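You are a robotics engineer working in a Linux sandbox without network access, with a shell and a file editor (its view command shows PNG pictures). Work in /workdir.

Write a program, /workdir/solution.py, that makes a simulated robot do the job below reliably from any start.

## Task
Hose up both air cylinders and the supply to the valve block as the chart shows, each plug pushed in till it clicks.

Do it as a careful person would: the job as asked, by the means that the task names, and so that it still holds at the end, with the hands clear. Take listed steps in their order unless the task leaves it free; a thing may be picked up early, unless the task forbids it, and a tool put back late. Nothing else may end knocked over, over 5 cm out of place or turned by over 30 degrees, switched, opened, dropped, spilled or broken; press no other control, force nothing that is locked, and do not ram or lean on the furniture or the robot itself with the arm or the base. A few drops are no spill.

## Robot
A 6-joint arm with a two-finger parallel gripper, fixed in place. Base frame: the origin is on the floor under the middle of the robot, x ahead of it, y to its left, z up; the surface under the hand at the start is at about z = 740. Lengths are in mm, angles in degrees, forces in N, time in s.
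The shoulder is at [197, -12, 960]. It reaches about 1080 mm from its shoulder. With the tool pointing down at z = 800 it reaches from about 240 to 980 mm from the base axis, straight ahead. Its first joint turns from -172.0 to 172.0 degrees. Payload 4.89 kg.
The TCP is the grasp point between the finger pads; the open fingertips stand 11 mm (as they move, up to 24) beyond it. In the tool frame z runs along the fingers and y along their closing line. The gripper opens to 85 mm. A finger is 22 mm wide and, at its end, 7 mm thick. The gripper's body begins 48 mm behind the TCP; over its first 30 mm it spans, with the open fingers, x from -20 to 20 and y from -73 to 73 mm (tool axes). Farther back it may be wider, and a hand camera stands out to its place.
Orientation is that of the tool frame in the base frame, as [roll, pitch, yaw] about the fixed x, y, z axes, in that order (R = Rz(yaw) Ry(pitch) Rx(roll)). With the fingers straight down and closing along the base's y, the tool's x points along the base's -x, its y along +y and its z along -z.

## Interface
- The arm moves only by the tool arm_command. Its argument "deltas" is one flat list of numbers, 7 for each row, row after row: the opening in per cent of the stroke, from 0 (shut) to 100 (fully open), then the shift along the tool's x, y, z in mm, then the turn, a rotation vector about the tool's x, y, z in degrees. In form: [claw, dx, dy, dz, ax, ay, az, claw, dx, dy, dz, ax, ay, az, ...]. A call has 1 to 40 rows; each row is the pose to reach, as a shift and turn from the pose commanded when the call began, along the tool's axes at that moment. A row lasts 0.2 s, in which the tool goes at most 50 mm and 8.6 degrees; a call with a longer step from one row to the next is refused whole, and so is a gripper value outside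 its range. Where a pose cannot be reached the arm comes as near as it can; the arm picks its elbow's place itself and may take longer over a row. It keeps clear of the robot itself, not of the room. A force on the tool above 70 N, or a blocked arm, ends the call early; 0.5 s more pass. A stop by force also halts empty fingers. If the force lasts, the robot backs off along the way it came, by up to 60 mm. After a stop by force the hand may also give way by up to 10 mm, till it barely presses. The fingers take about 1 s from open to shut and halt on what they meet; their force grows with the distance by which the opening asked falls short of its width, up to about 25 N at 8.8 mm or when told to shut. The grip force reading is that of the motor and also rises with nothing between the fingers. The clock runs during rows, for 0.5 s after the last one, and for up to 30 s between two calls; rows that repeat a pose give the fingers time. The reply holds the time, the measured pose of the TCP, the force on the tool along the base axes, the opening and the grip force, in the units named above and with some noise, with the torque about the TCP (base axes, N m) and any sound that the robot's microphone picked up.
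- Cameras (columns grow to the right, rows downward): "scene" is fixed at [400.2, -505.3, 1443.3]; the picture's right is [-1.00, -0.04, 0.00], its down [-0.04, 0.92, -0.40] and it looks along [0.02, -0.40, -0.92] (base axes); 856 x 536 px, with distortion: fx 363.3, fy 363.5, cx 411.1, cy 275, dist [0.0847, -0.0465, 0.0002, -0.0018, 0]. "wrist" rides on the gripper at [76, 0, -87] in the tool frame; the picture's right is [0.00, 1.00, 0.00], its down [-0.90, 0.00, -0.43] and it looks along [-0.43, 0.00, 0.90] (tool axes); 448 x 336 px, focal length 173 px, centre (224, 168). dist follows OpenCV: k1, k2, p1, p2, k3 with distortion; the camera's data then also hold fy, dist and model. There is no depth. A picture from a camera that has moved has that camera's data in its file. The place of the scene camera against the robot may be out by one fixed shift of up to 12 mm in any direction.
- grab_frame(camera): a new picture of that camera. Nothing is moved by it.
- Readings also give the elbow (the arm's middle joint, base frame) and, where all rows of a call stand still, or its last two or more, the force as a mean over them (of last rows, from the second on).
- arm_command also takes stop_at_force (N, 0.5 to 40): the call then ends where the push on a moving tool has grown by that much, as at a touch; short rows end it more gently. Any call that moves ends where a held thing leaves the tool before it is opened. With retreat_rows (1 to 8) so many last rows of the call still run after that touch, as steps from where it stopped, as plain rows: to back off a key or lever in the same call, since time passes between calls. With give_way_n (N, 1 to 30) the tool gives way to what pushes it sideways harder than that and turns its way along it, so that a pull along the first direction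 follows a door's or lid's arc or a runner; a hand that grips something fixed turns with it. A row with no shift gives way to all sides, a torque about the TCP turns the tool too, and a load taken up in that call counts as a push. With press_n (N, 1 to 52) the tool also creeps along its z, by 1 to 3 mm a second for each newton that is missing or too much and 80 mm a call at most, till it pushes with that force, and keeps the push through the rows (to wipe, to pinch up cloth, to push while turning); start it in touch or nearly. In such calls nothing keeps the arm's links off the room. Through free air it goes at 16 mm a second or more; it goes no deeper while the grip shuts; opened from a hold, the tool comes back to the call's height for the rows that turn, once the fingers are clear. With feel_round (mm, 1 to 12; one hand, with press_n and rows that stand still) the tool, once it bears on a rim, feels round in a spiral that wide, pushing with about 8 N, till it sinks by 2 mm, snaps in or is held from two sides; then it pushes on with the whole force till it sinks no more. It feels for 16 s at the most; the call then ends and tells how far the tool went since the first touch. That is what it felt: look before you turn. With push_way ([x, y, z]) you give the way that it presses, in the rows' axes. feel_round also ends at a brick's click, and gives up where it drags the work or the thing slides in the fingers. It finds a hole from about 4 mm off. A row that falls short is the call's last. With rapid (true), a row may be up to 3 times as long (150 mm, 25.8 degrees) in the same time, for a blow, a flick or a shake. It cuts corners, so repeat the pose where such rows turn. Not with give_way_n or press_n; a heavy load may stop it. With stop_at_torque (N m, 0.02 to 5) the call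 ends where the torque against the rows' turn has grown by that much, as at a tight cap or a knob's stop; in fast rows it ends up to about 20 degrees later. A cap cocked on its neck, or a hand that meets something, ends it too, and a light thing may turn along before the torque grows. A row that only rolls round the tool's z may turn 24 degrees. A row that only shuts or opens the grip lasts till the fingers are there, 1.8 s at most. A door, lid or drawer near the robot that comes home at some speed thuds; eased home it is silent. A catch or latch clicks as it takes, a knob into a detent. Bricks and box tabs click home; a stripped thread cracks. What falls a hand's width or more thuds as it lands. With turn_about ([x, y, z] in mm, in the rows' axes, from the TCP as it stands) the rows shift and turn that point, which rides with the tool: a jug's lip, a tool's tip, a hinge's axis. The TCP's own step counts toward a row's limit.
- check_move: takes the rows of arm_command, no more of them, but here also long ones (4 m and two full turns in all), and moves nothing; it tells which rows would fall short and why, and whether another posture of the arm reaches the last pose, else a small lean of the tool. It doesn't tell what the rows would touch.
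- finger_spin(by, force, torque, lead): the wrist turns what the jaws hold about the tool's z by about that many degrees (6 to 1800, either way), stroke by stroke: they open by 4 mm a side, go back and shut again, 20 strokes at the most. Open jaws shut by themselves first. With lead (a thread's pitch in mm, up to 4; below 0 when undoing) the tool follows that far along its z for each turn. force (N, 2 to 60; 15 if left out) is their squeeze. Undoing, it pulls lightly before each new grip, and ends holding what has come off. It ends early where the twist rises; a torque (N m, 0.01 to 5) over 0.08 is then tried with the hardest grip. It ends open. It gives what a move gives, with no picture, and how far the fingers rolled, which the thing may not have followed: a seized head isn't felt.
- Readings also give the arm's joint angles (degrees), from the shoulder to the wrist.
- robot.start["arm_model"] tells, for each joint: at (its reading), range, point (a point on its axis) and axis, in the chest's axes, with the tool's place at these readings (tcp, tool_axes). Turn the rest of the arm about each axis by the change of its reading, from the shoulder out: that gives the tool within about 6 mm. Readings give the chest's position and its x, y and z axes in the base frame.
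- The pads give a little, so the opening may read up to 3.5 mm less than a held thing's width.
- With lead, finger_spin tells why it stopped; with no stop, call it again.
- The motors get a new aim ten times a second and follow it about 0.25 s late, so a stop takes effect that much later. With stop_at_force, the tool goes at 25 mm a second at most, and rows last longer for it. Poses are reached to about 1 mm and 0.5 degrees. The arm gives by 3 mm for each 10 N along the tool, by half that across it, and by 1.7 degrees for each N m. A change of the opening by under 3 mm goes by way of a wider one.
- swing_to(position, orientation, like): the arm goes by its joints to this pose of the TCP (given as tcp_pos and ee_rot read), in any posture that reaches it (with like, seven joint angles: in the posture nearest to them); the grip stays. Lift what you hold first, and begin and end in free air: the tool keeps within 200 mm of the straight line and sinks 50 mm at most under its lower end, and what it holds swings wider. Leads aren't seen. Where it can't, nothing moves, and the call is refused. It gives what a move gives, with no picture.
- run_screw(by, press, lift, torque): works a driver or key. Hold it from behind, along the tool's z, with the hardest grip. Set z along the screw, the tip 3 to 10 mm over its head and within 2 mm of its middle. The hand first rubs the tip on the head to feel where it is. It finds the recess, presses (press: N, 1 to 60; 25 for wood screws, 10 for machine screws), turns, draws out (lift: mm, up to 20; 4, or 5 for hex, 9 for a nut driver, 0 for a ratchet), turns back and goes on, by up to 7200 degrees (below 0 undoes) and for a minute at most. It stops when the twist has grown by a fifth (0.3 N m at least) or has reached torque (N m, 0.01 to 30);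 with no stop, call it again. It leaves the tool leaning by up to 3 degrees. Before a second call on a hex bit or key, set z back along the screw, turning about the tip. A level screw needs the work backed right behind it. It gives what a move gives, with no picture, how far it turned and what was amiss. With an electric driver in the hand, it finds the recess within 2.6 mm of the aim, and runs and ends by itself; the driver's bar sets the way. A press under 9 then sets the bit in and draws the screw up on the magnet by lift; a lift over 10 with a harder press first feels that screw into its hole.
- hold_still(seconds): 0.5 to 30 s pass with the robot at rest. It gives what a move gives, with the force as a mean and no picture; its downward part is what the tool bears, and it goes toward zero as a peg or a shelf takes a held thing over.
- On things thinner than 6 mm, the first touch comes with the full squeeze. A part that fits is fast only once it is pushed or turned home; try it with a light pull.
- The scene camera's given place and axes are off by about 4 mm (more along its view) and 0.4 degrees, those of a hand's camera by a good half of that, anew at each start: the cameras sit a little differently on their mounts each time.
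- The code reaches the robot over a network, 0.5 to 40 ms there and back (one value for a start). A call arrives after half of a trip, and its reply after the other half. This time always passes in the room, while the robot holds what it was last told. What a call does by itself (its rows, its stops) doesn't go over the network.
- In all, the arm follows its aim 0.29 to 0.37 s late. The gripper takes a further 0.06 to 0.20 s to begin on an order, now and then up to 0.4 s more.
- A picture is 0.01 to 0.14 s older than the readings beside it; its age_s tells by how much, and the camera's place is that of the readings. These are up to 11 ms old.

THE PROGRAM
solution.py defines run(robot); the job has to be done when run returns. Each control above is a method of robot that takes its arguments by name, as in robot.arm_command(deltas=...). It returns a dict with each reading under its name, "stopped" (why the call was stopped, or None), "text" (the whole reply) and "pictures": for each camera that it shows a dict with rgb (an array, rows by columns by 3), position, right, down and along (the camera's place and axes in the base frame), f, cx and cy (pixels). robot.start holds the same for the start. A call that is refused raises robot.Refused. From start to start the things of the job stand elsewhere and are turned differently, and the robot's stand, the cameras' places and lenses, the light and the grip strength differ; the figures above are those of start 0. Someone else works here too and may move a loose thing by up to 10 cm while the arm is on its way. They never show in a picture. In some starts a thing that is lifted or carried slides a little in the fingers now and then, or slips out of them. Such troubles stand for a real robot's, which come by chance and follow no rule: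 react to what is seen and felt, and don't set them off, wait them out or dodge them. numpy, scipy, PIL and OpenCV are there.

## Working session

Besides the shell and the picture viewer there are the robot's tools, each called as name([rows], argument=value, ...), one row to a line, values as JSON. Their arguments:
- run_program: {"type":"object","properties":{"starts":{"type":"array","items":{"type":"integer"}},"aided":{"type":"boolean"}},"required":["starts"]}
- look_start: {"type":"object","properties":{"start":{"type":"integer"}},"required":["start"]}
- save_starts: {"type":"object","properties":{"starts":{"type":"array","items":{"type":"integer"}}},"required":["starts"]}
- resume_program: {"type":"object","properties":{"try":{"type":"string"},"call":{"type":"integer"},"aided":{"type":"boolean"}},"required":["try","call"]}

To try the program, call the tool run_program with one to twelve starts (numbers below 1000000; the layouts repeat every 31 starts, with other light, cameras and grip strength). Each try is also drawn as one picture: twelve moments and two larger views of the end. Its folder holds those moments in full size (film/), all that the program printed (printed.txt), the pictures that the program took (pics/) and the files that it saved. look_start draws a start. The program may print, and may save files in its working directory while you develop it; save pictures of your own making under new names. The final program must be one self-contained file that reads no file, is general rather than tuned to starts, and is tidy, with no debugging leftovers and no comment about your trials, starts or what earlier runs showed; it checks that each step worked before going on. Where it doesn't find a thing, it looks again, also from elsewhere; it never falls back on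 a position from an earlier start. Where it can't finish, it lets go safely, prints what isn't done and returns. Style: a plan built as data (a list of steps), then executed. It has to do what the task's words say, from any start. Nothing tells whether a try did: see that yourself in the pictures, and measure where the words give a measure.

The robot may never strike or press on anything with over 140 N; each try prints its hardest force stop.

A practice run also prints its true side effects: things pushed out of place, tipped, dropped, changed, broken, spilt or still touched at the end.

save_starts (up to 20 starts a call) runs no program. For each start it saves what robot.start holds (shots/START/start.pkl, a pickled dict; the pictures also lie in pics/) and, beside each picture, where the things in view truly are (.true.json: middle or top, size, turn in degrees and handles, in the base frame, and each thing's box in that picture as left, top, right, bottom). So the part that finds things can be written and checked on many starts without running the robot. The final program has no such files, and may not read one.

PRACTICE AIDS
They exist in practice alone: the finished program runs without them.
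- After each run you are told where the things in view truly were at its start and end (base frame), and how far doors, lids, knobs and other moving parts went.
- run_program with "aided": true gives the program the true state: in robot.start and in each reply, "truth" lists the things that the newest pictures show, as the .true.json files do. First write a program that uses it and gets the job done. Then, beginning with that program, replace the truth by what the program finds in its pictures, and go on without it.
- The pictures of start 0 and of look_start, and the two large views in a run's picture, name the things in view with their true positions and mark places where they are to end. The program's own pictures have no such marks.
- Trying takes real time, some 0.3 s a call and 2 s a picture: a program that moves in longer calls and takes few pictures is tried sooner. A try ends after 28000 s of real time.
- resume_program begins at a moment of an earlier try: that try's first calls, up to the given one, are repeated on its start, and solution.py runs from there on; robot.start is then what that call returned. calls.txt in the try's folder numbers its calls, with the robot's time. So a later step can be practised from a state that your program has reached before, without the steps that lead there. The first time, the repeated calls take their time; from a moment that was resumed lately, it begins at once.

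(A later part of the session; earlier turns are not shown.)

View /workdir/v/sc0.png

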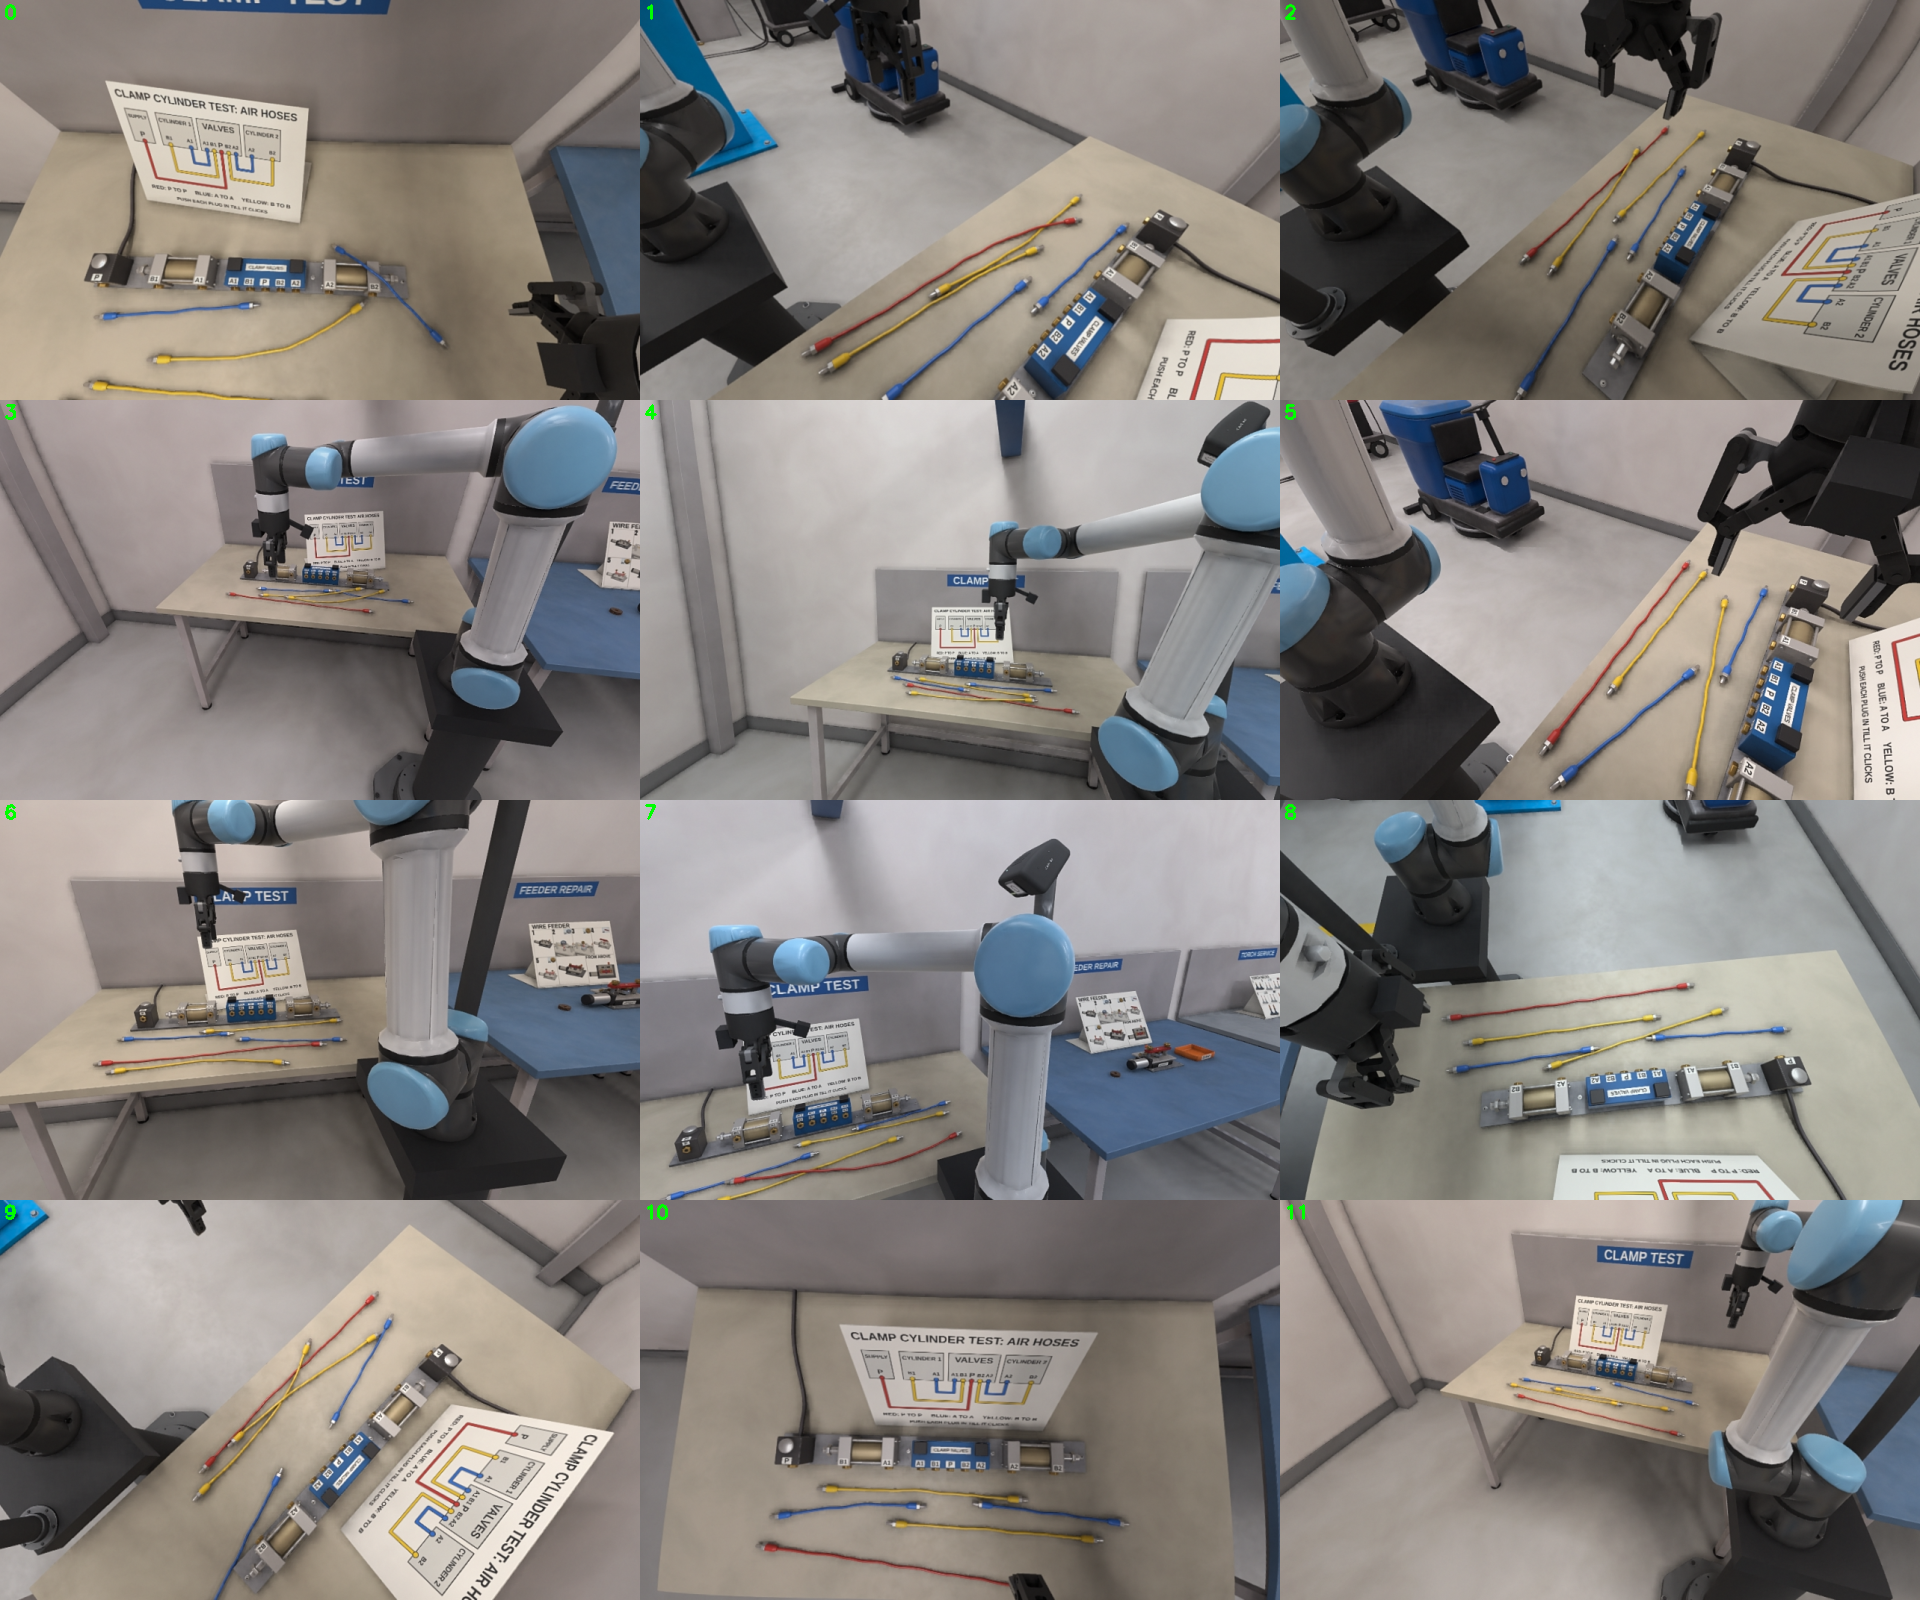

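View /workdir/v/sc12.png

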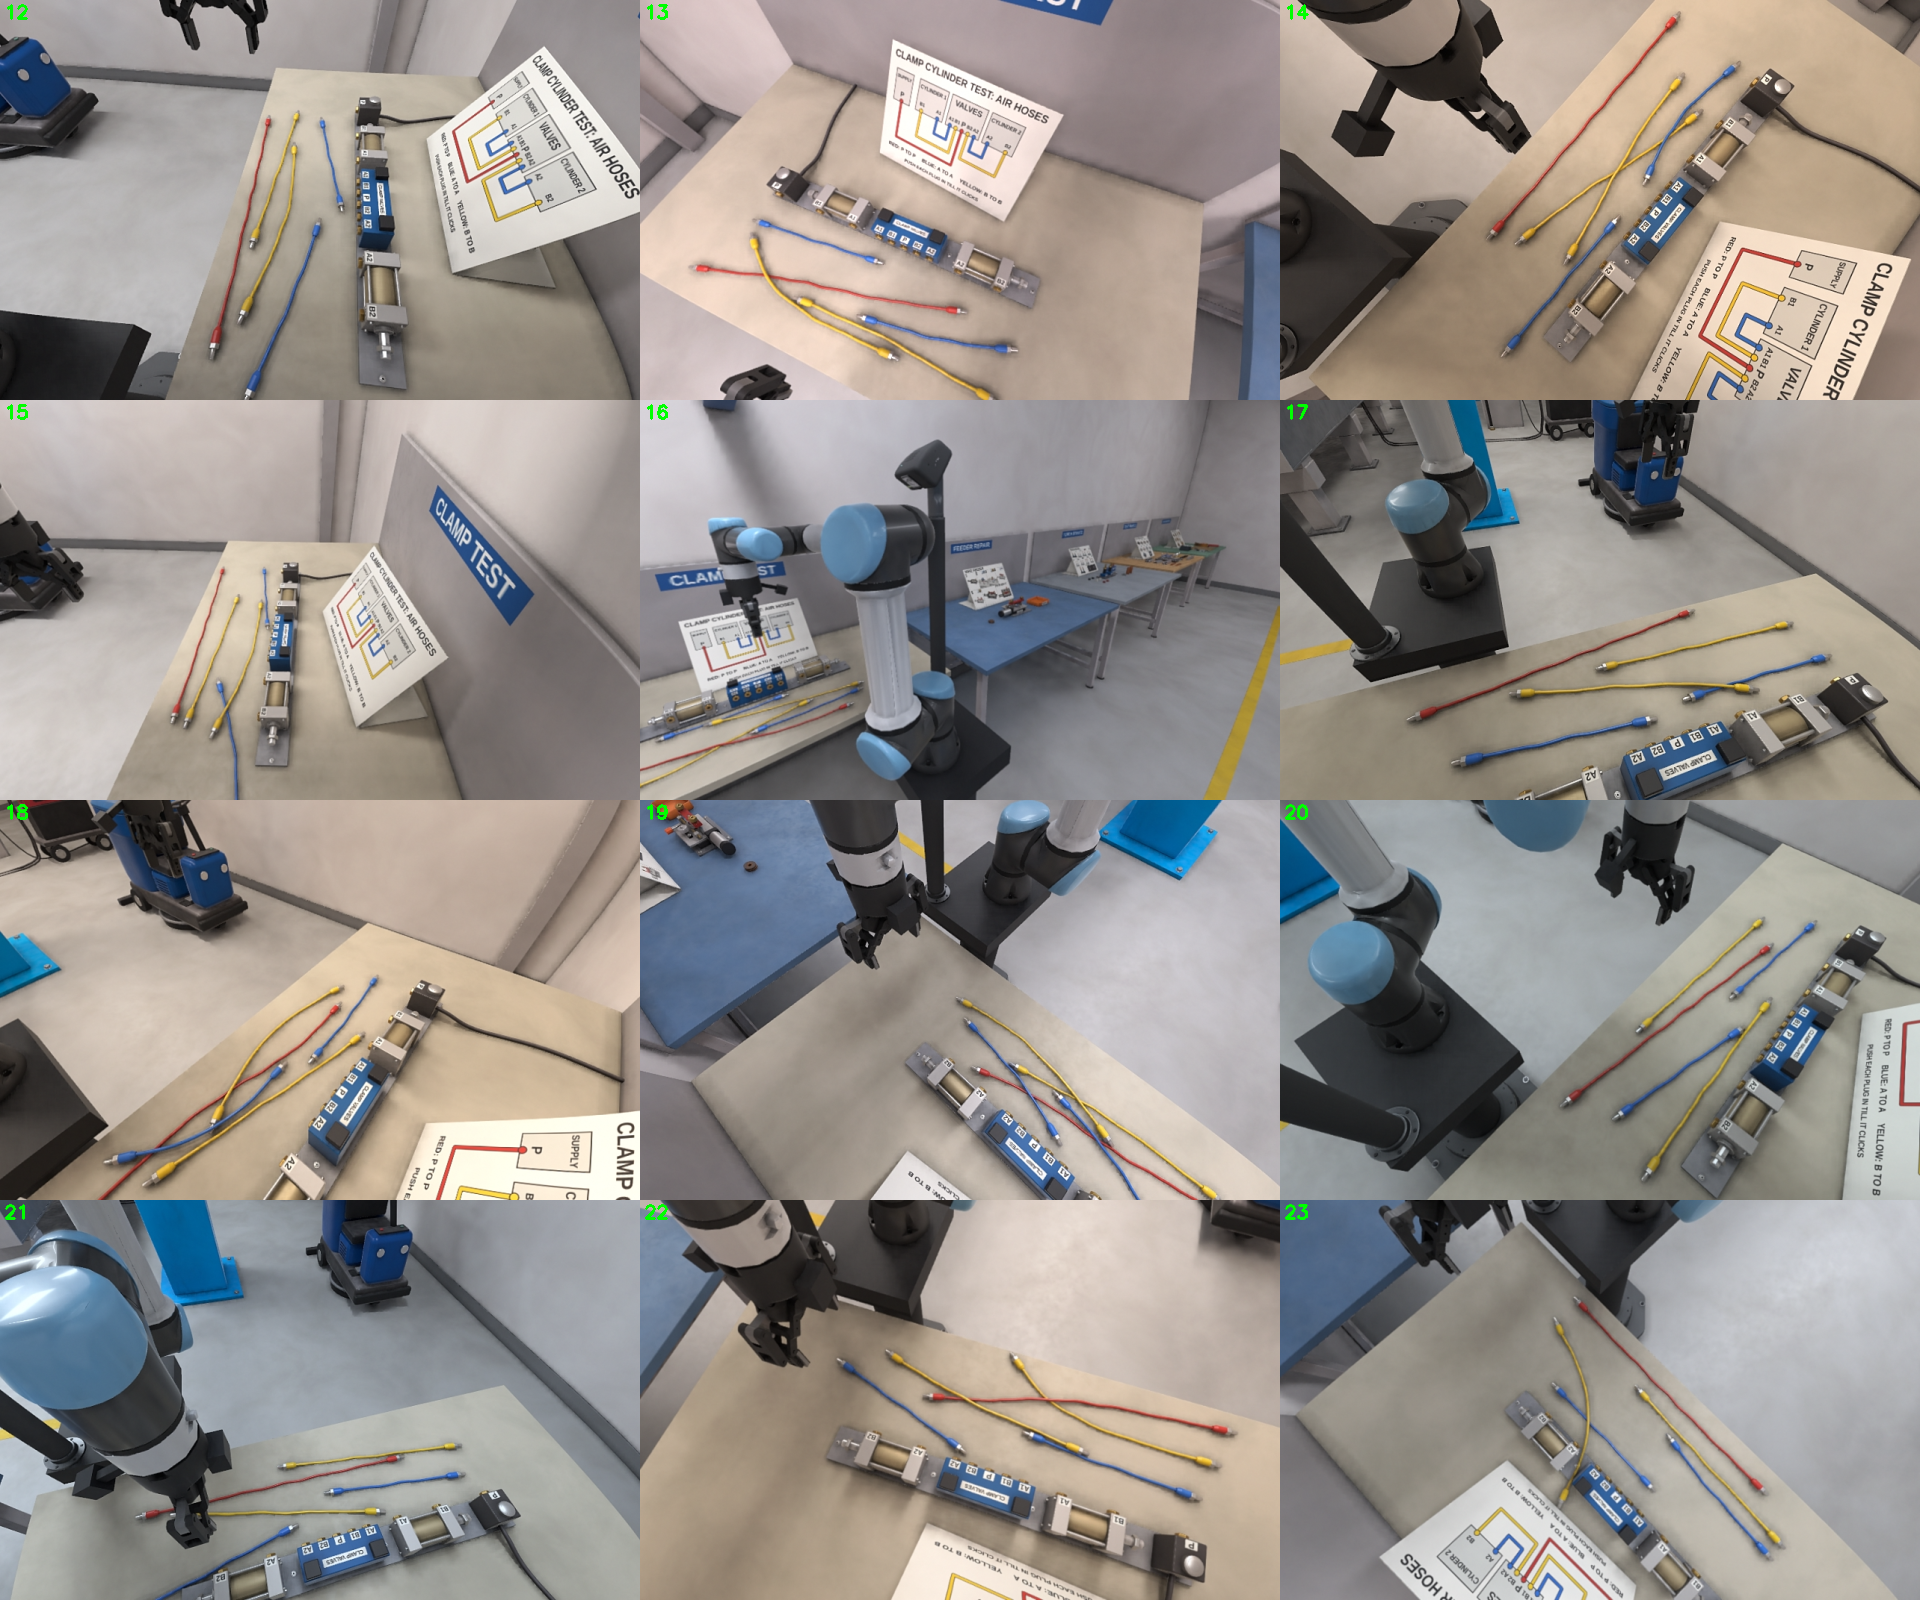

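View /workdir/v/sc24.png

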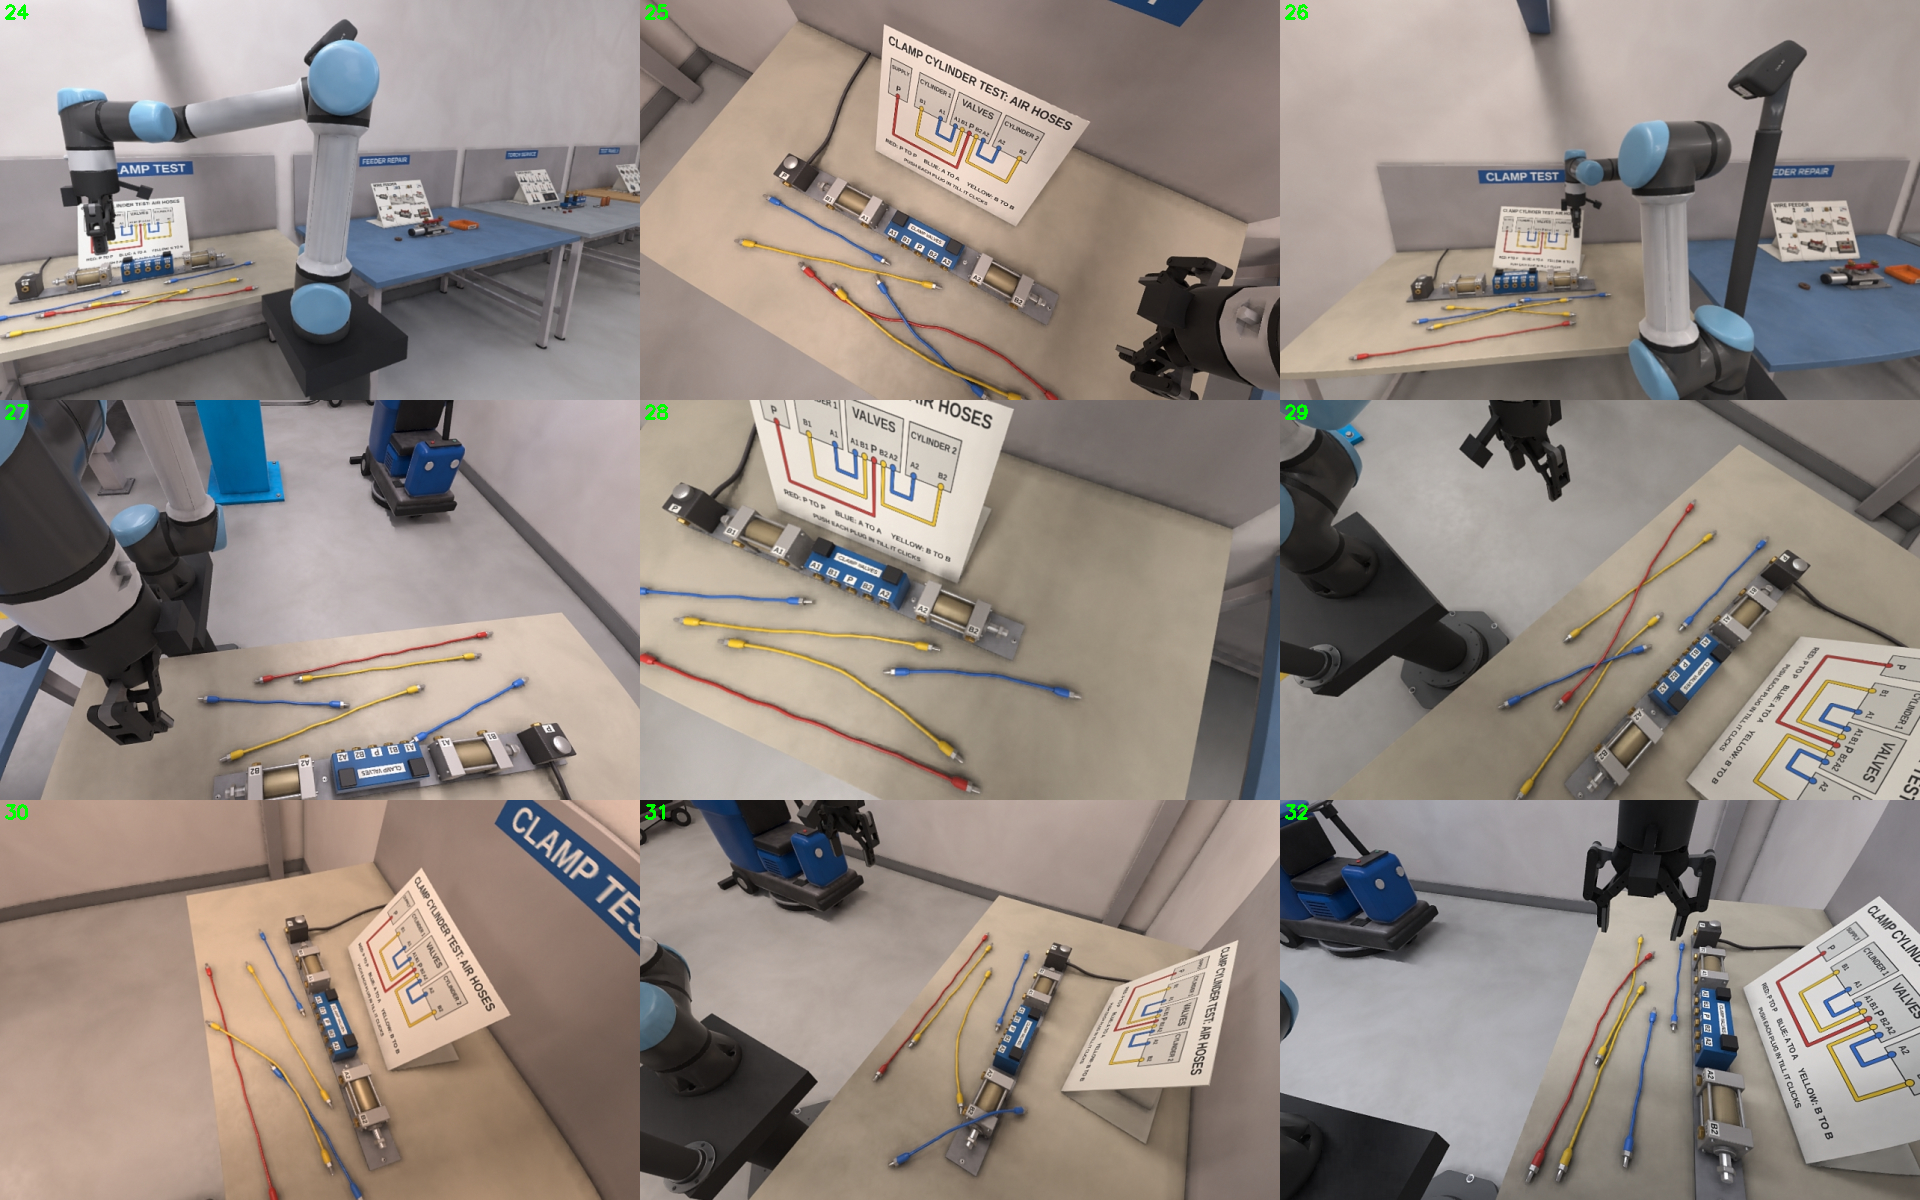

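View /workdir/v/wr.png

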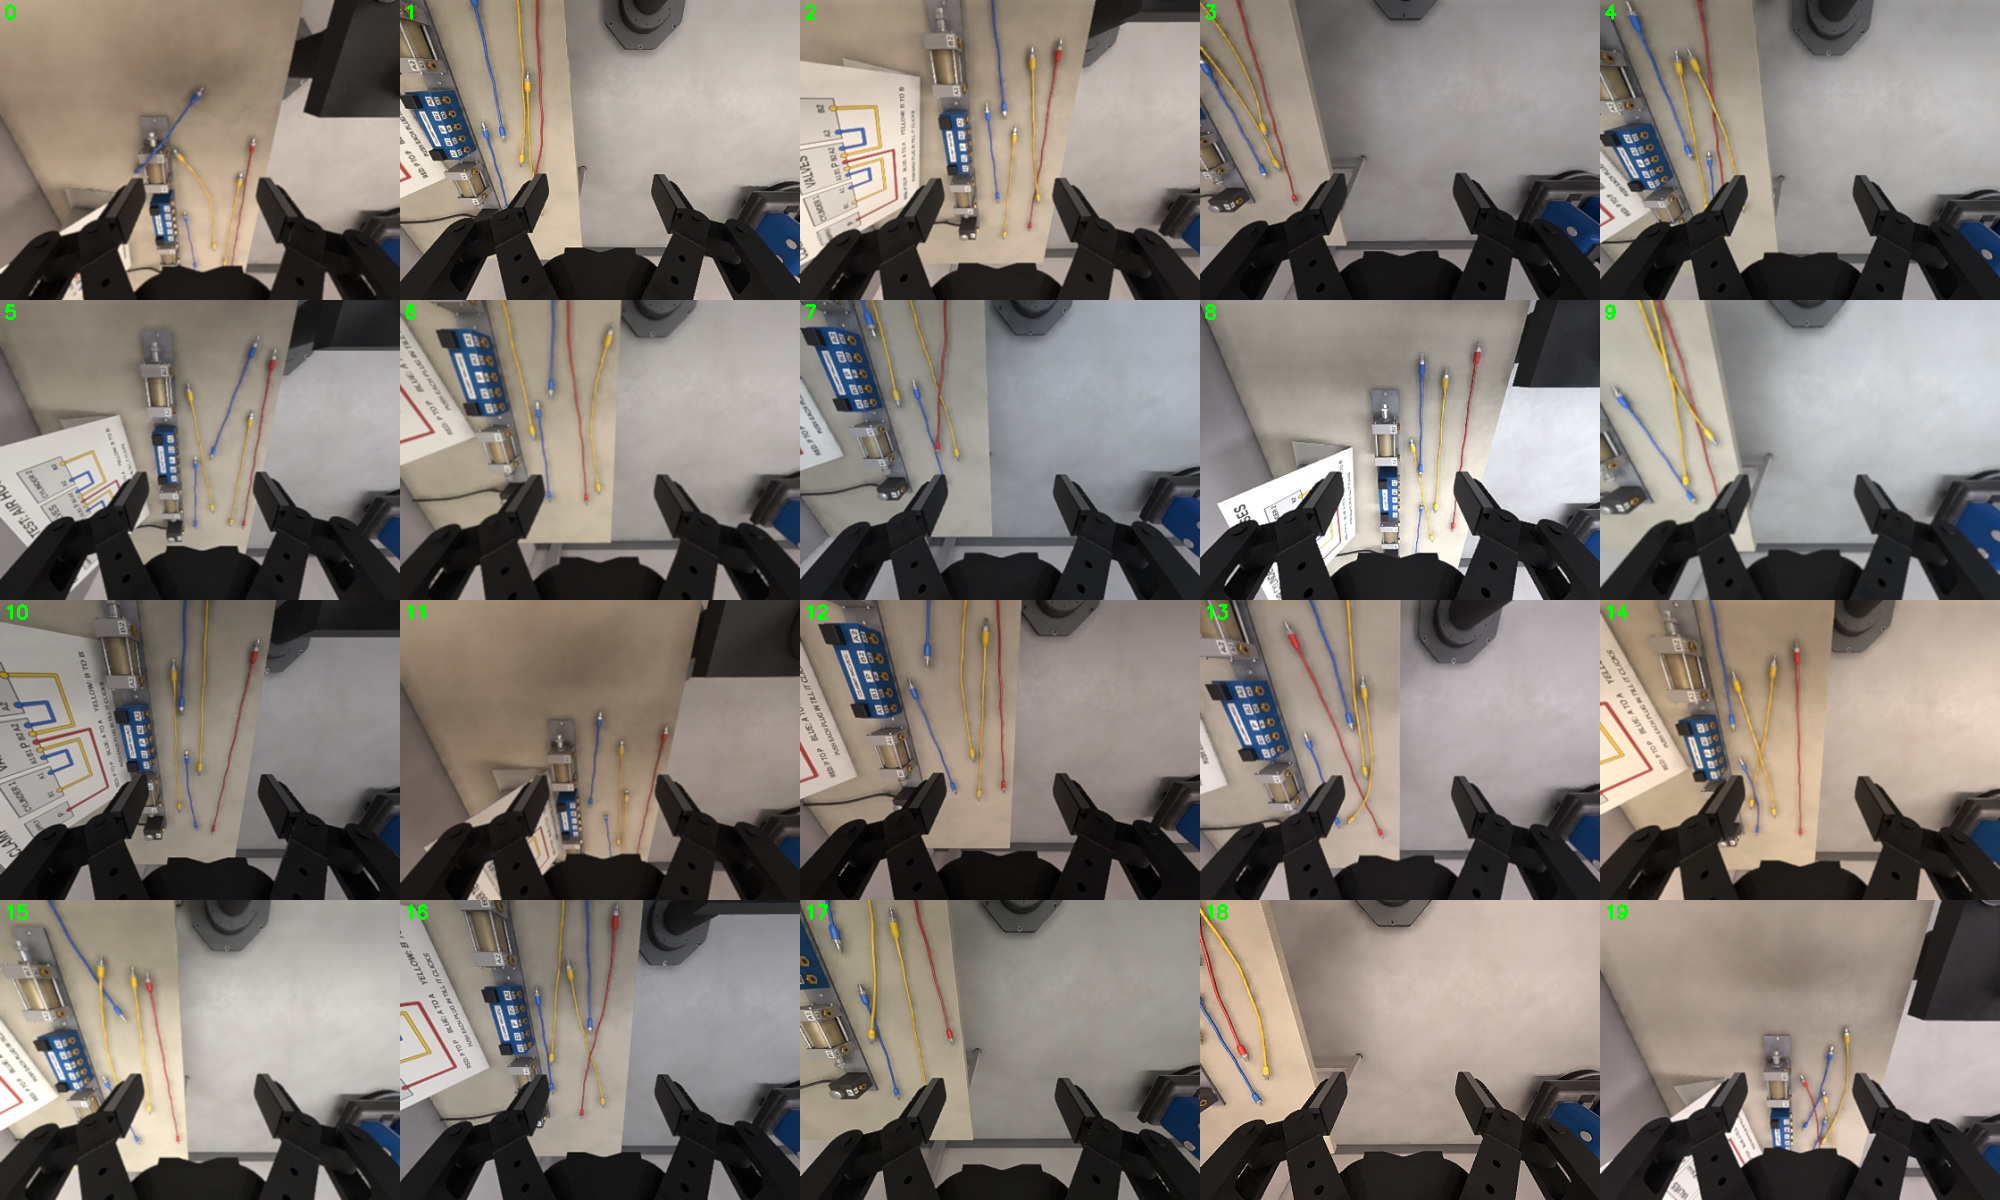

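```bash
cd /workdir; python3 -c "
import json,numpy as np
names=set()
for i in range(33):
    T={}
    for c in ('scene','wrist'):
        for t in json.load(open(f'shots/{i}/pics/000_{c}.true.json'))['things']:
            names.add(t['name']); T[(t['name'],tuple(t['centre']))]=t
    print(i,' | '.join('%s %d %d %d t%d'%(k[0][0],*k[1],t['tilt']) for k,t in T.items() if 'plug' in k[0]))
print(names)
"
```

```text
0 r 883 -350 747 t90 | r 253 -342 747 t90 | y 834 -387 747 t90 | y 375 -366 747 t90 | y 717 -438 747 t90 | y 284 -559 747 t90 | b 859 -518 747 t90 | b 540 -549 747 t90 | b 336 -688 760 t51 | b 117 -501 752 t69
1 r 772 -512 748 t86 | r 162 -375 747 t90 | y 849 -476 747 t90 | y 392 -438 747 t90 | y 625 -504 747 t90 | y 174 -420 747 t90 | b 843 -603 747 t90 | b 523 -590 747 t90 | b 537 -540 747 t90 | b 218 -521 747 t90
2 r 851 -369 747 t90 | r 221 -349 747 t90 | y 898 -476 747 t90 | y 439 -450 747 t90 | y 693 -351 748 t87 | y 238 -413 747 t90 | b 690 -504 747 t90 | b 371 -529 747 t90 | b 365 -481 747 t90 | b 47 -519 747 t90
3 r 946 -426 747 t90 | r 317 -383 747 t90 | y 794 -440 748 t91 | y 356 -564 748 t85 | y 673 -438 748 t91 | y 250 -560 748 t88 | b 820 -494 749 t94 | b 501 -521 749 t94 | b 466 -526 748 t90 | b 149 -487 747 t90
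4 r 809 -452 747 t90 | r 183 -385 747 t90 | y 770 -387 747 t90 | y 313 -429 748 t86 | y 776 -517 747 t90 | y 319 -466 747 t90 | b 888 -508 747 t90 | b 573 -457 747 t90 | b 553 -512 747 t90 | b 234 -531 747 t90
5 r 815 -319 747 t90 | r 185 -319 747 t90 | y 802 -376 747 t90 | y 342 -355 747 t90 | y 717 -461 747 t90 | y 265 -542 747 t90 | b 817 -532 747 t90 | b 497 -527 747 t90 | b 463 -469 747 t90 | b 158 -373 747 t90
6 r 864 -380 747 t90 | r 235 -391 747 t90 | y 814 -334 747 t90 | y 362 -305 747 t90 | y 603 -531 747 t90 | y 143 -548 747 t90 | b 852 -517 747 t90 | b 532 -503 747 t90 | b 479 -459 747 t90 | b 163 -411 747 t90
7 r 671 -399 747 t90 | r 54 -354 747 t90 | y 695 -338 747 t90 | y 240 -404 747 t90 | y 515 -488 747 t90 | y 55 -477 747 t90 | b 808 -397 747 t90 | b 490 -429 747 t90 | b 344 -502 747 t90 | b 26 -535 747 t90
8 r 714 -304 747 t90 | r 84 -334 747 t90 | y 783 -388 747 t90 | y 334 -488 747 t90 | y 603 -388 747 t90 | y 143 -406 747 t90 | b 920 -453 747 t90 | b 600 -444 747 t90 | b 431 -457 747 t90 | b 111 -471 747 t90
9 r 859 -311 747 t90 | r 230 -319 747 t90 | y 773 -393 748 t91 | y 319 -323 747 t90 | y 627 -280 748 t87 | y 178 -356 747 t90 | b 836 -393 747 t90 | b 525 -470 747 t90 | b 328 -465 747 t90 | b 21 -558 747 t90
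10 r 820 -392 747 t90 | r 194 -314 747 t90 | y 694 -524 747 t90 | y 235 -511 747 t90 | y 523 -447 747 t90 | y 64 -430 747 t90 | b 797 -461 747 t90 | b 479 -488 747 t90 | b 320 -496 747 t90 | b 1 -469 747 t90
11 r 942 -289 747 t90 | r 312 -263 747 t90 | y 1008 -350 747 t90 | y 548 -361 747 t90 | y 816 -379 747 t90 | y 356 -389 747 t90 | b 977 -402 747 t90 | b 658 -434 747 t90 | b 586 -493 747 t90 | b 268 -456 747 t90
12 r 785 -312 747 t90 | r 155 -335 747 t90 | y 821 -397 747 t90 | y 362 -357 747 t90 | y 666 -407 747 t90 | y 211 -372 747 t90 | b 793 -480 747 t90 | b 479 -544 747 t90 | b 406 -493 747 t90 | b 97 -411 747 t90
13 r 838 -400 747 t90 | r 228 -555 747 t90 | y 766 -506 748 t87 | y 329 -416 747 t90 | y 566 -434 747 t90 | y 106 -431 747 t90 | b 781 -553 747 t90 | b 462 -580 747 t90 | b 410 -458 747 t90 | b 99 -529 747 t90
14 r 946 -298 747 t90 | r 316 -312 747 t90 | y 834 -400 747 t90 | y 380 -467 747 t90 | y 792 -479 747 t90 | y 346 -369 747 t90 | b 936 -475 747 t90 | b 621 -485 748 t86 | b 487 -494 747 t90 | b 167 -493 747 t90
15 r 1014 -268 747 t90 | r 385 -306 747 t90 | y 804 -462 747 t90 | y 350 -420 748 t86 | y 833 -367 747 t90 | y 374 -344 747 t90 | b 1018 -446 747 t90 | b 702 -501 747 t90 | b 468 -397 747 t90 | b 171 -513 747 t90
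16 r 788 -502 747 t90 | r 170 -392 747 t90 | y 727 -418 747 t90 | y 276 -506 747 t90 | y 539 -589 747 t90 | y 89 -497 747 t90 | b 661 -603 747 t90 | b 341 -599 747 t90 | b 427 -458 747 t90 | b 107 -455 747 t90
17 r 618 -260 747 t90 | r -8 -332 747 t90 | y 821 -367 747 t90 | y 361 -346 747 t90 | y 616 -480 748 t85 | y 176 -350 747 t90 | b 824 -469 747 t90 | b 504 -463 747 t90 | b 389 -478 747 t90 | b 71 -440 747 t90
18 r 673 -389 747 t90 | r 50 -329 747 t90 | y 735 -351 747 t90 | y 289 -372 748 t87 | y 621 -486 747 t90 | y 176 -371 747 t90 | b 836 -415 747 t90 | b 517 -436 747 t90 | b 441 -395 748 t90 | b 150 -296 748 t88
19 r 990 -371 747 t90 | r 374 -491 747 t90 | y 892 -355 747 t90 | y 438 -419 747 t90 | y 668 -409 748 t86 | y 217 -375 747 t90 | b 862 -501 747 t90 | b 556 -410 748 t87 | b 586 -484 748 t86 | b 275 -414 747 t90
20 r 792 -453 747 t90 | r 171 -348 747 t90 | y 861 -394 747 t90 | y 403 -357 747 t90 | y 638 -533 747 t90 | y 178 -543 747 t90 | b 939 -501 747 t90 | b 621 -466 747 t90 | b 532 -519 747 t90 | b 221 -443 747 t90
21 r 721 -383 747 t90 | r 92 -359 747 t90 | y 889 -389 747 t90 | y 433 -328 747 t90 | y 613 -496 747 t90 | y 168 -380 747 t90 | b 849 -464 747 t90 | b 532 -426 747 t90 | b 404 -482 747 t90 | b 90 -543 747 t90
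22 r 902 -280 747 t90 | r 288 -403 748 t90 | y 875 -361 747 t90 | y 443 -256 747 t90 | y 618 -420 747 t90 | y 166 -337 747 t90 | b 842 -440 747 t90 | b 523 -422 747 t90 | b 373 -495 747 t90 | b 69 -394 747 t90
23 r 781 -284 747 t90 | r 151 -275 747 t90 | y 887 -344 747 t90 | y 427 -324 747 t90 | y 478 -645 748 t84 | y 154 -357 747 t90 | b 886 -383 747 t90 | b 567 -356 747 t90 | b 596 -472 747 t90 | b 276 -471 747 t90
24 r 773 -487 747 t90 | r 157 -374 747 t90 | y 827 -403 747 t90 | y 374 -459 748 t86 | y 655 -492 747 t90 | y 195 -468 747 t90 | b 901 -517 747 t90 | b 582 -549 747 t90 | b 424 -565 747 t90 | b 107 -607 747 t90
25 r 720 -380 747 t90 | r 101 -406 747 t90 | y 884 -366 747 t90 | y 439 -484 747 t90 | y 625 -373 748 t88 | y 169 -372 748 t89 | b 895 -482 747 t90 | b 575 -480 747 t90 | b 548 -431 748 t87 | b 242 -344 748 t90
26 r 1013 -266 747 t90 | r 388 -340 747 t90 | y 844 -372 747 t90 | y 395 -470 747 t90 | y 837 -471 747 t90 | y 385 -385 747 t90 | b 904 -407 747 t90 | b 588 -457 748 t86 | b 558 -485 747 t90 | b 238 -489 747 t90
27 r 953 -279 747 t90 | r 326 -335 747 t90 | y 886 -339 747 t90 | y 426 -347 747 t90 | y 704 -408 747 t90 | y 253 -499 747 t90 | b 968 -422 747 t90 | b 663 -519 747 t90 | b 507 -423 747 t90 | b 192 -366 747 t90
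28 r 756 -325 747 t90 | r 127 -356 747 t90 | y 722 -414 747 t90 | y 280 -542 747 t90 | y 622 -410 747 t90 | y 169 -392 747 t90 | b 852 -425 747 t90 | b 550 -529 747 t90 | b 316 -477 747 t90 | b 10 -564 747 t90
29 r 833 -428 747 t90 | r 222 -566 748 t86 | y 791 -526 747 t90 | y 334 -472 747 t90 | y 510 -582 747 t90 | y 55 -636 747 t90 | b 871 -635 747 t90 | b 551 -640 747 t90 | b 432 -608 748 t86 | b 136 -488 747 t90
30 r 806 -365 747 t90 | r 178 -426 747 t90 | y 779 -488 747 t90 | y 331 -591 747 t90 | y 610 -354 748 t87 | y 211 -551 747 t90 | b 904 -554 747 t90 | b 588 -601 747 t90 | b 438 -488 747 t90 | b 136 -592 747 t90
31 r 883 -351 747 t90 | r 253 -343 747 t90 | y 834 -387 747 t90 | y 375 -367 747 t90 | y 717 -438 747 t90 | y 284 -559 747 t90 | b 859 -518 747 t90 | b 540 -550 747 t90 | b 336 -688 760 t51 | b 117 -501 752 t69
32 r 772 -512 748 t86 | r 162 -375 747 t90 | y 849 -476 747 t90 | y 392 -438 747 t90 | y 625 -504 747 t90 | y 174 -420 747 t90 | b 843 -603 747 t90 | b 523 -590 747 t90 | b 537 -540 747 t90 | b 218 -521 747 t90
{'red air hose', 'hose chart', 'blue hose plug', 'yellow hose plug', 'red hose plug', 'blue air hose', 'yellow air hose'}
```

```bash
cd /workdir; mkdir -p dev; cat > dev/base0.py <<'E'
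import time, pickle, os
import numpy as np, cv2
from scipy.spatial.transform import Rotation as Rot

def rot_of(rpy): return Rot.from_euler('xyz', rpy, degrees=True).as_matrix()
def down(yaw, tilt=0.0):
    return rot_of([180,0,yaw]) @ Rot.from_euler('y', tilt, degrees=True).as_matrix()
class Arm:
    def __init__(s, robot):
        s.r=robot; s.last=robot.start
        s.p=np.array(robot.start['tcp_pos'],float); s.R=rot_of(robot.start['ee_rot']); s.claw=100.
        s.n=0
    def go(s,p=None,R=None,claw=None,v=45.,w=8.,hold=0,**kw):
        p=s.p if p is None else np.array(p,float); R=s.R if R is None else R
        if claw is not None: s.claw=claw
        while True:
            d=s.R.T@(p-s.p); rv=Rot.from_matrix(s.R.T@R).as_rotvec(degrees=True)
            n=max(1,int(np.ceil(max(np.linalg.norm(d)/v,np.linalg.norm(rv)/w))))
            m=min(n,40-hold)
            rows=[[s.claw,*(d*k/n),*(rv*k/n)] for k in range(1,m+1)]
            if m==n: rows+=[rows[-1]]*hold
            t=time.time()
            s.last=s.r.arm_command(deltas=[float(x) for r in rows for x in r],**kw)
            s.p=s.p+s.R@(d*m/n); s.R=s.R@Rot.from_rotvec(rv*m/n,degrees=True).as_matrix()
            print('go',np.round(s.p,1),'dt %.1f'%(time.time()-t),list(s.last.get('pictures',{})),s.last['text'].replace('\n',' | '))
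            if s.last['stopped']:
                s.p=np.array(s.last['tcp_pos'],float); s.R=rot_of(s.last['ee_rot']); break
            if m==n: break
        return s.last
    def shot(s,name,cam='wrist'):
        t=time.time()
        r=s.r.grab_frame(camera=cam)
        pic=r['pictures'][cam]
        pickle.dump(r,open(name+'.pkl','wb'))
        print('shot',name,'dt %.1f'%(time.time()-t),r['text'].replace('\n',' | '))
        return pic
E
cat dev/base0.py > solution.py; cat >> solution.py <<'E'
def run(robot):
    print(os.getcwd(), os.path.exists('/workdir/dev'), [m for m in dir(robot) if m[0]!='_'])
    a=Arm(robot)
    a.go([400,-420,1050],down(90)); a.shot('a0')
    a.go([400,-480,950]); a.shot('a1')
    for i,x in enumerate([150,270,400,530,650,780]):
        a.go([x,-520,830]); a.shot('b%d'%i)
    a.go([400,-470,830],down(90,-30)); a.shot('c0')
    a.go([400,-500,800],down(90,-30)); a.shot('c1')
    a.go([400,-610,860],down(90,25)); a.shot('c2'); a.shot('s','scene')
E
```

```text
(no output)
```

run_program(starts=[10])

```text
start 10: the program ran to its end; ended at 21 s after 23 calls; force stops 0; side effects: none; picture: runs/004_start10/film.png
truly, at the start (base frame, mm): red air hose middle [507.0, -353.0, 743.0]; red hose plug middle [820.0, -392.0, 747.0], turned -5.0 degrees; red hose plug middle [194.0, -314.0, 747.0], turned -5.0 degrees; yellow air hose middle [464.0, -520.0, 744.0]; yellow hose plug middle [694.0, -524.0, 747.0], turned -1.0 degrees; yellow hose plug middle [235.0, -511.0, 747.0], turned 2.0 degrees; yellow air hose middle [293.0, -438.0, 744.0]; yellow hose plug middle [523.0, -447.0, 747.0], turned 4.0 degrees; yellow hose plug middle [64.0, -430.0, 747.0], turned 1.0 degrees; blue air hose middle [638.0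, -482.0, 744.0]; blue hose plug middle [797.0, -461.0, 747.0], turned 11.0 degrees; blue hose plug middle [479.0, -488.0, 747.0], turned -5.0 degrees; blue air hose middle [161.0, -483.0, 744.0]; blue hose plug middle [320.0, -496.0, 747.0], turned -6.0 degrees; blue hose plug middle [1.0, -469.0, 747.0], turned -4.0 degrees; hose chart middle [380.0, -776.0, 873.0], turned 180.0 degrees
truly, at the end (base frame, mm): red air hose middle [507.0, -353.0, 743.0]; red hose plug middle [820.0, -392.0, 747.0], turned -5.0 degrees; red hose plug middle [194.0, -314.0, 747.0], turned -5.0 degrees; yellow air hose middle [464.0, -520.0, 744.0]; yellow hose plug middle [694.0, -524.0, 747.0], turned -1.0 degrees; yellow hose plug middle [235.0, -511.0, 747.0], turned 2.0 degrees; yellow air hose middle [293.0, -438.0, 744.0]; yellow hose plug middle [523.0, -447.0, 747.0], turned 4.0 degrees; yellow hose plug middle [64.0, -430.0, 747.0], turned 1.0 degrees; blue air hose middle [638.0, -482.0, 744.0]; blue hose plug middle [797.0, -461.0, 747.0], turned 11.0 degrees; blue hose plug middle [479.0, -488.0, 747.0], turned -5.0 degrees; blue air hose middle [161.0, -483.0, 744.0]; blue hose plug middle [320.0, -496.0, 747.0], turned -6.0 degrees; hose chart middle [380.0, -776.0, 873.0], turned 180.0 degrees
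.0, 0.0, 1.0]]
shot b3 dt 1.2 taken
go [ 650. -520.  830.] dt 0.8 [] clock: 13.1 | tcp_pos: [647.3, -520.3, 828.9] | ee_rot: [-179.8, -0.1, 89.8] | force: [-0.2, -0.6, 1.2] | moment: [-0.02, 0.0, 0.0] | finger_gap: 85.2 | grasp_force: 0.0 | joint angles: [-51.4, 48.8, 0.0, 66.6, 115.2, 90.1, 38.8] | elbow: [269.0, -244.7, 1236.4] | joints allow a turn about the tool's z of: [130.0, -210.0] | chest position: [-0.0, 0.1, 959.9] | chest axes: [[1.0, 0.0001, -0.0001], [-0.0001, 1.0, 0.0], [0.0001, 0.0, 1.0]]
shot b4 dt 0.6 taken
go [ 780. -520.  830.] dt 0.8 [] clock: 14.3 | tcp_pos: [780.0, -524.7, 828.0] | ee_rot: [-179.9, -0.1, 89.8] | force: [-0.5, -0.3, 1.0] | moment: [0.04, 0.05, 0.0] | finger_gap: 85.2 | grasp_force: 0.1 | joint angles: [-44.7, 67.6, 0.0, 30.1, 97.5, 90.0, 45.5] | elbow: [342.8, -272.7, 1122.0] | joints allow a turn about the tool's z of: [130.0, -220.0] | chest position: [-0.0, 0.1, 959.9] | chest axes: [[1.0, 0.0001, -0.0001], [-0.0001, 1.0, 0.0], [0.0001, 0.0, 1.0]]
shot b5 dt 0.5 taken
go [ 400. -470.  830.] dt 1.8 [] clock: 17.6 | tcp_pos: [400.0, -469.3, 830.6] | ee_rot: [179.9, 29.8, 90.0] | force: [-0.3, 0.0, -0.5] | moment: [0.0, -0.01, -0.02] | finger_gap: 85.2 | grasp_force: 0.1 | joint angles: [-61.8, 26.7, 0.0, 124.7, 178.2, 103.5, 25.0] | elbow: [157.1, -167.1, 1341.6] | joints allow a turn about the tool's z of: [150.0, -200.0] | chest position: [-0.1, 0.1, 959.9] | chest axes: [[1.0, 0.0, 0.0], [0.0, 1.0, 0.0], [0.0, 0.0, 1.0]]
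shot c0 dt 1.5 taken
go [ 400. -500.  800.] dt 0.6 [] clock: 18.5 | tcp_pos: [398.0, -500.1, 799.1] | ee_rot: [180.0, 29.9, 89.9] | force: [0.6, -0.4, -0.2] | moment: [0.02, -0.04, 0.02] | finger_gap: 85.2 | grasp_force: 0.1 | joint angles: [-63.6, 33.0, 0.0, 121.3, 181.5, 102.9, 23.4] | elbow: [167.8, -206.3, 1316.2] | joints allow a turn about the tool's z of: [150.0, -190.0] | chest position: [-0.1, 0.1, 959.9] | chest axes: [[1.0, 0.0, 0.0], [0.0, 1.0, 0.0], [0.0, 0.0, 1.0]]
shot c1 dt 0.5 taken
go [ 400. -610.  860.] dt 1.4 [] clock: 20.7 | tcp_pos: [400.7, -609.3, 857.7] | ee_rot: [-180.0, -25.2, 89.9] | force: [0.3, 0.9, -0.2] | moment: [0.01, 0.0, 0.01] | finger_gap: 85.2 | grasp_force: 0.0 | joint angles: [-74.2, 48.0, 0.0, 60.8, 84.4, 83.3, 14.4] | elbow: [153.3, -300.3, 1240.2] | joints allow a turn about the tool's z of: [160.0, -190.0] | chest position: [-0.1, 0.1, 959.9] | chest axes: [[1.0, -0.0001, 0.0], [0.0001, 1.0, 0.0], [0.0, 0.0, 1.0]]
shot c2 dt 0.7 taken
shot s dt 1.4 taken
```

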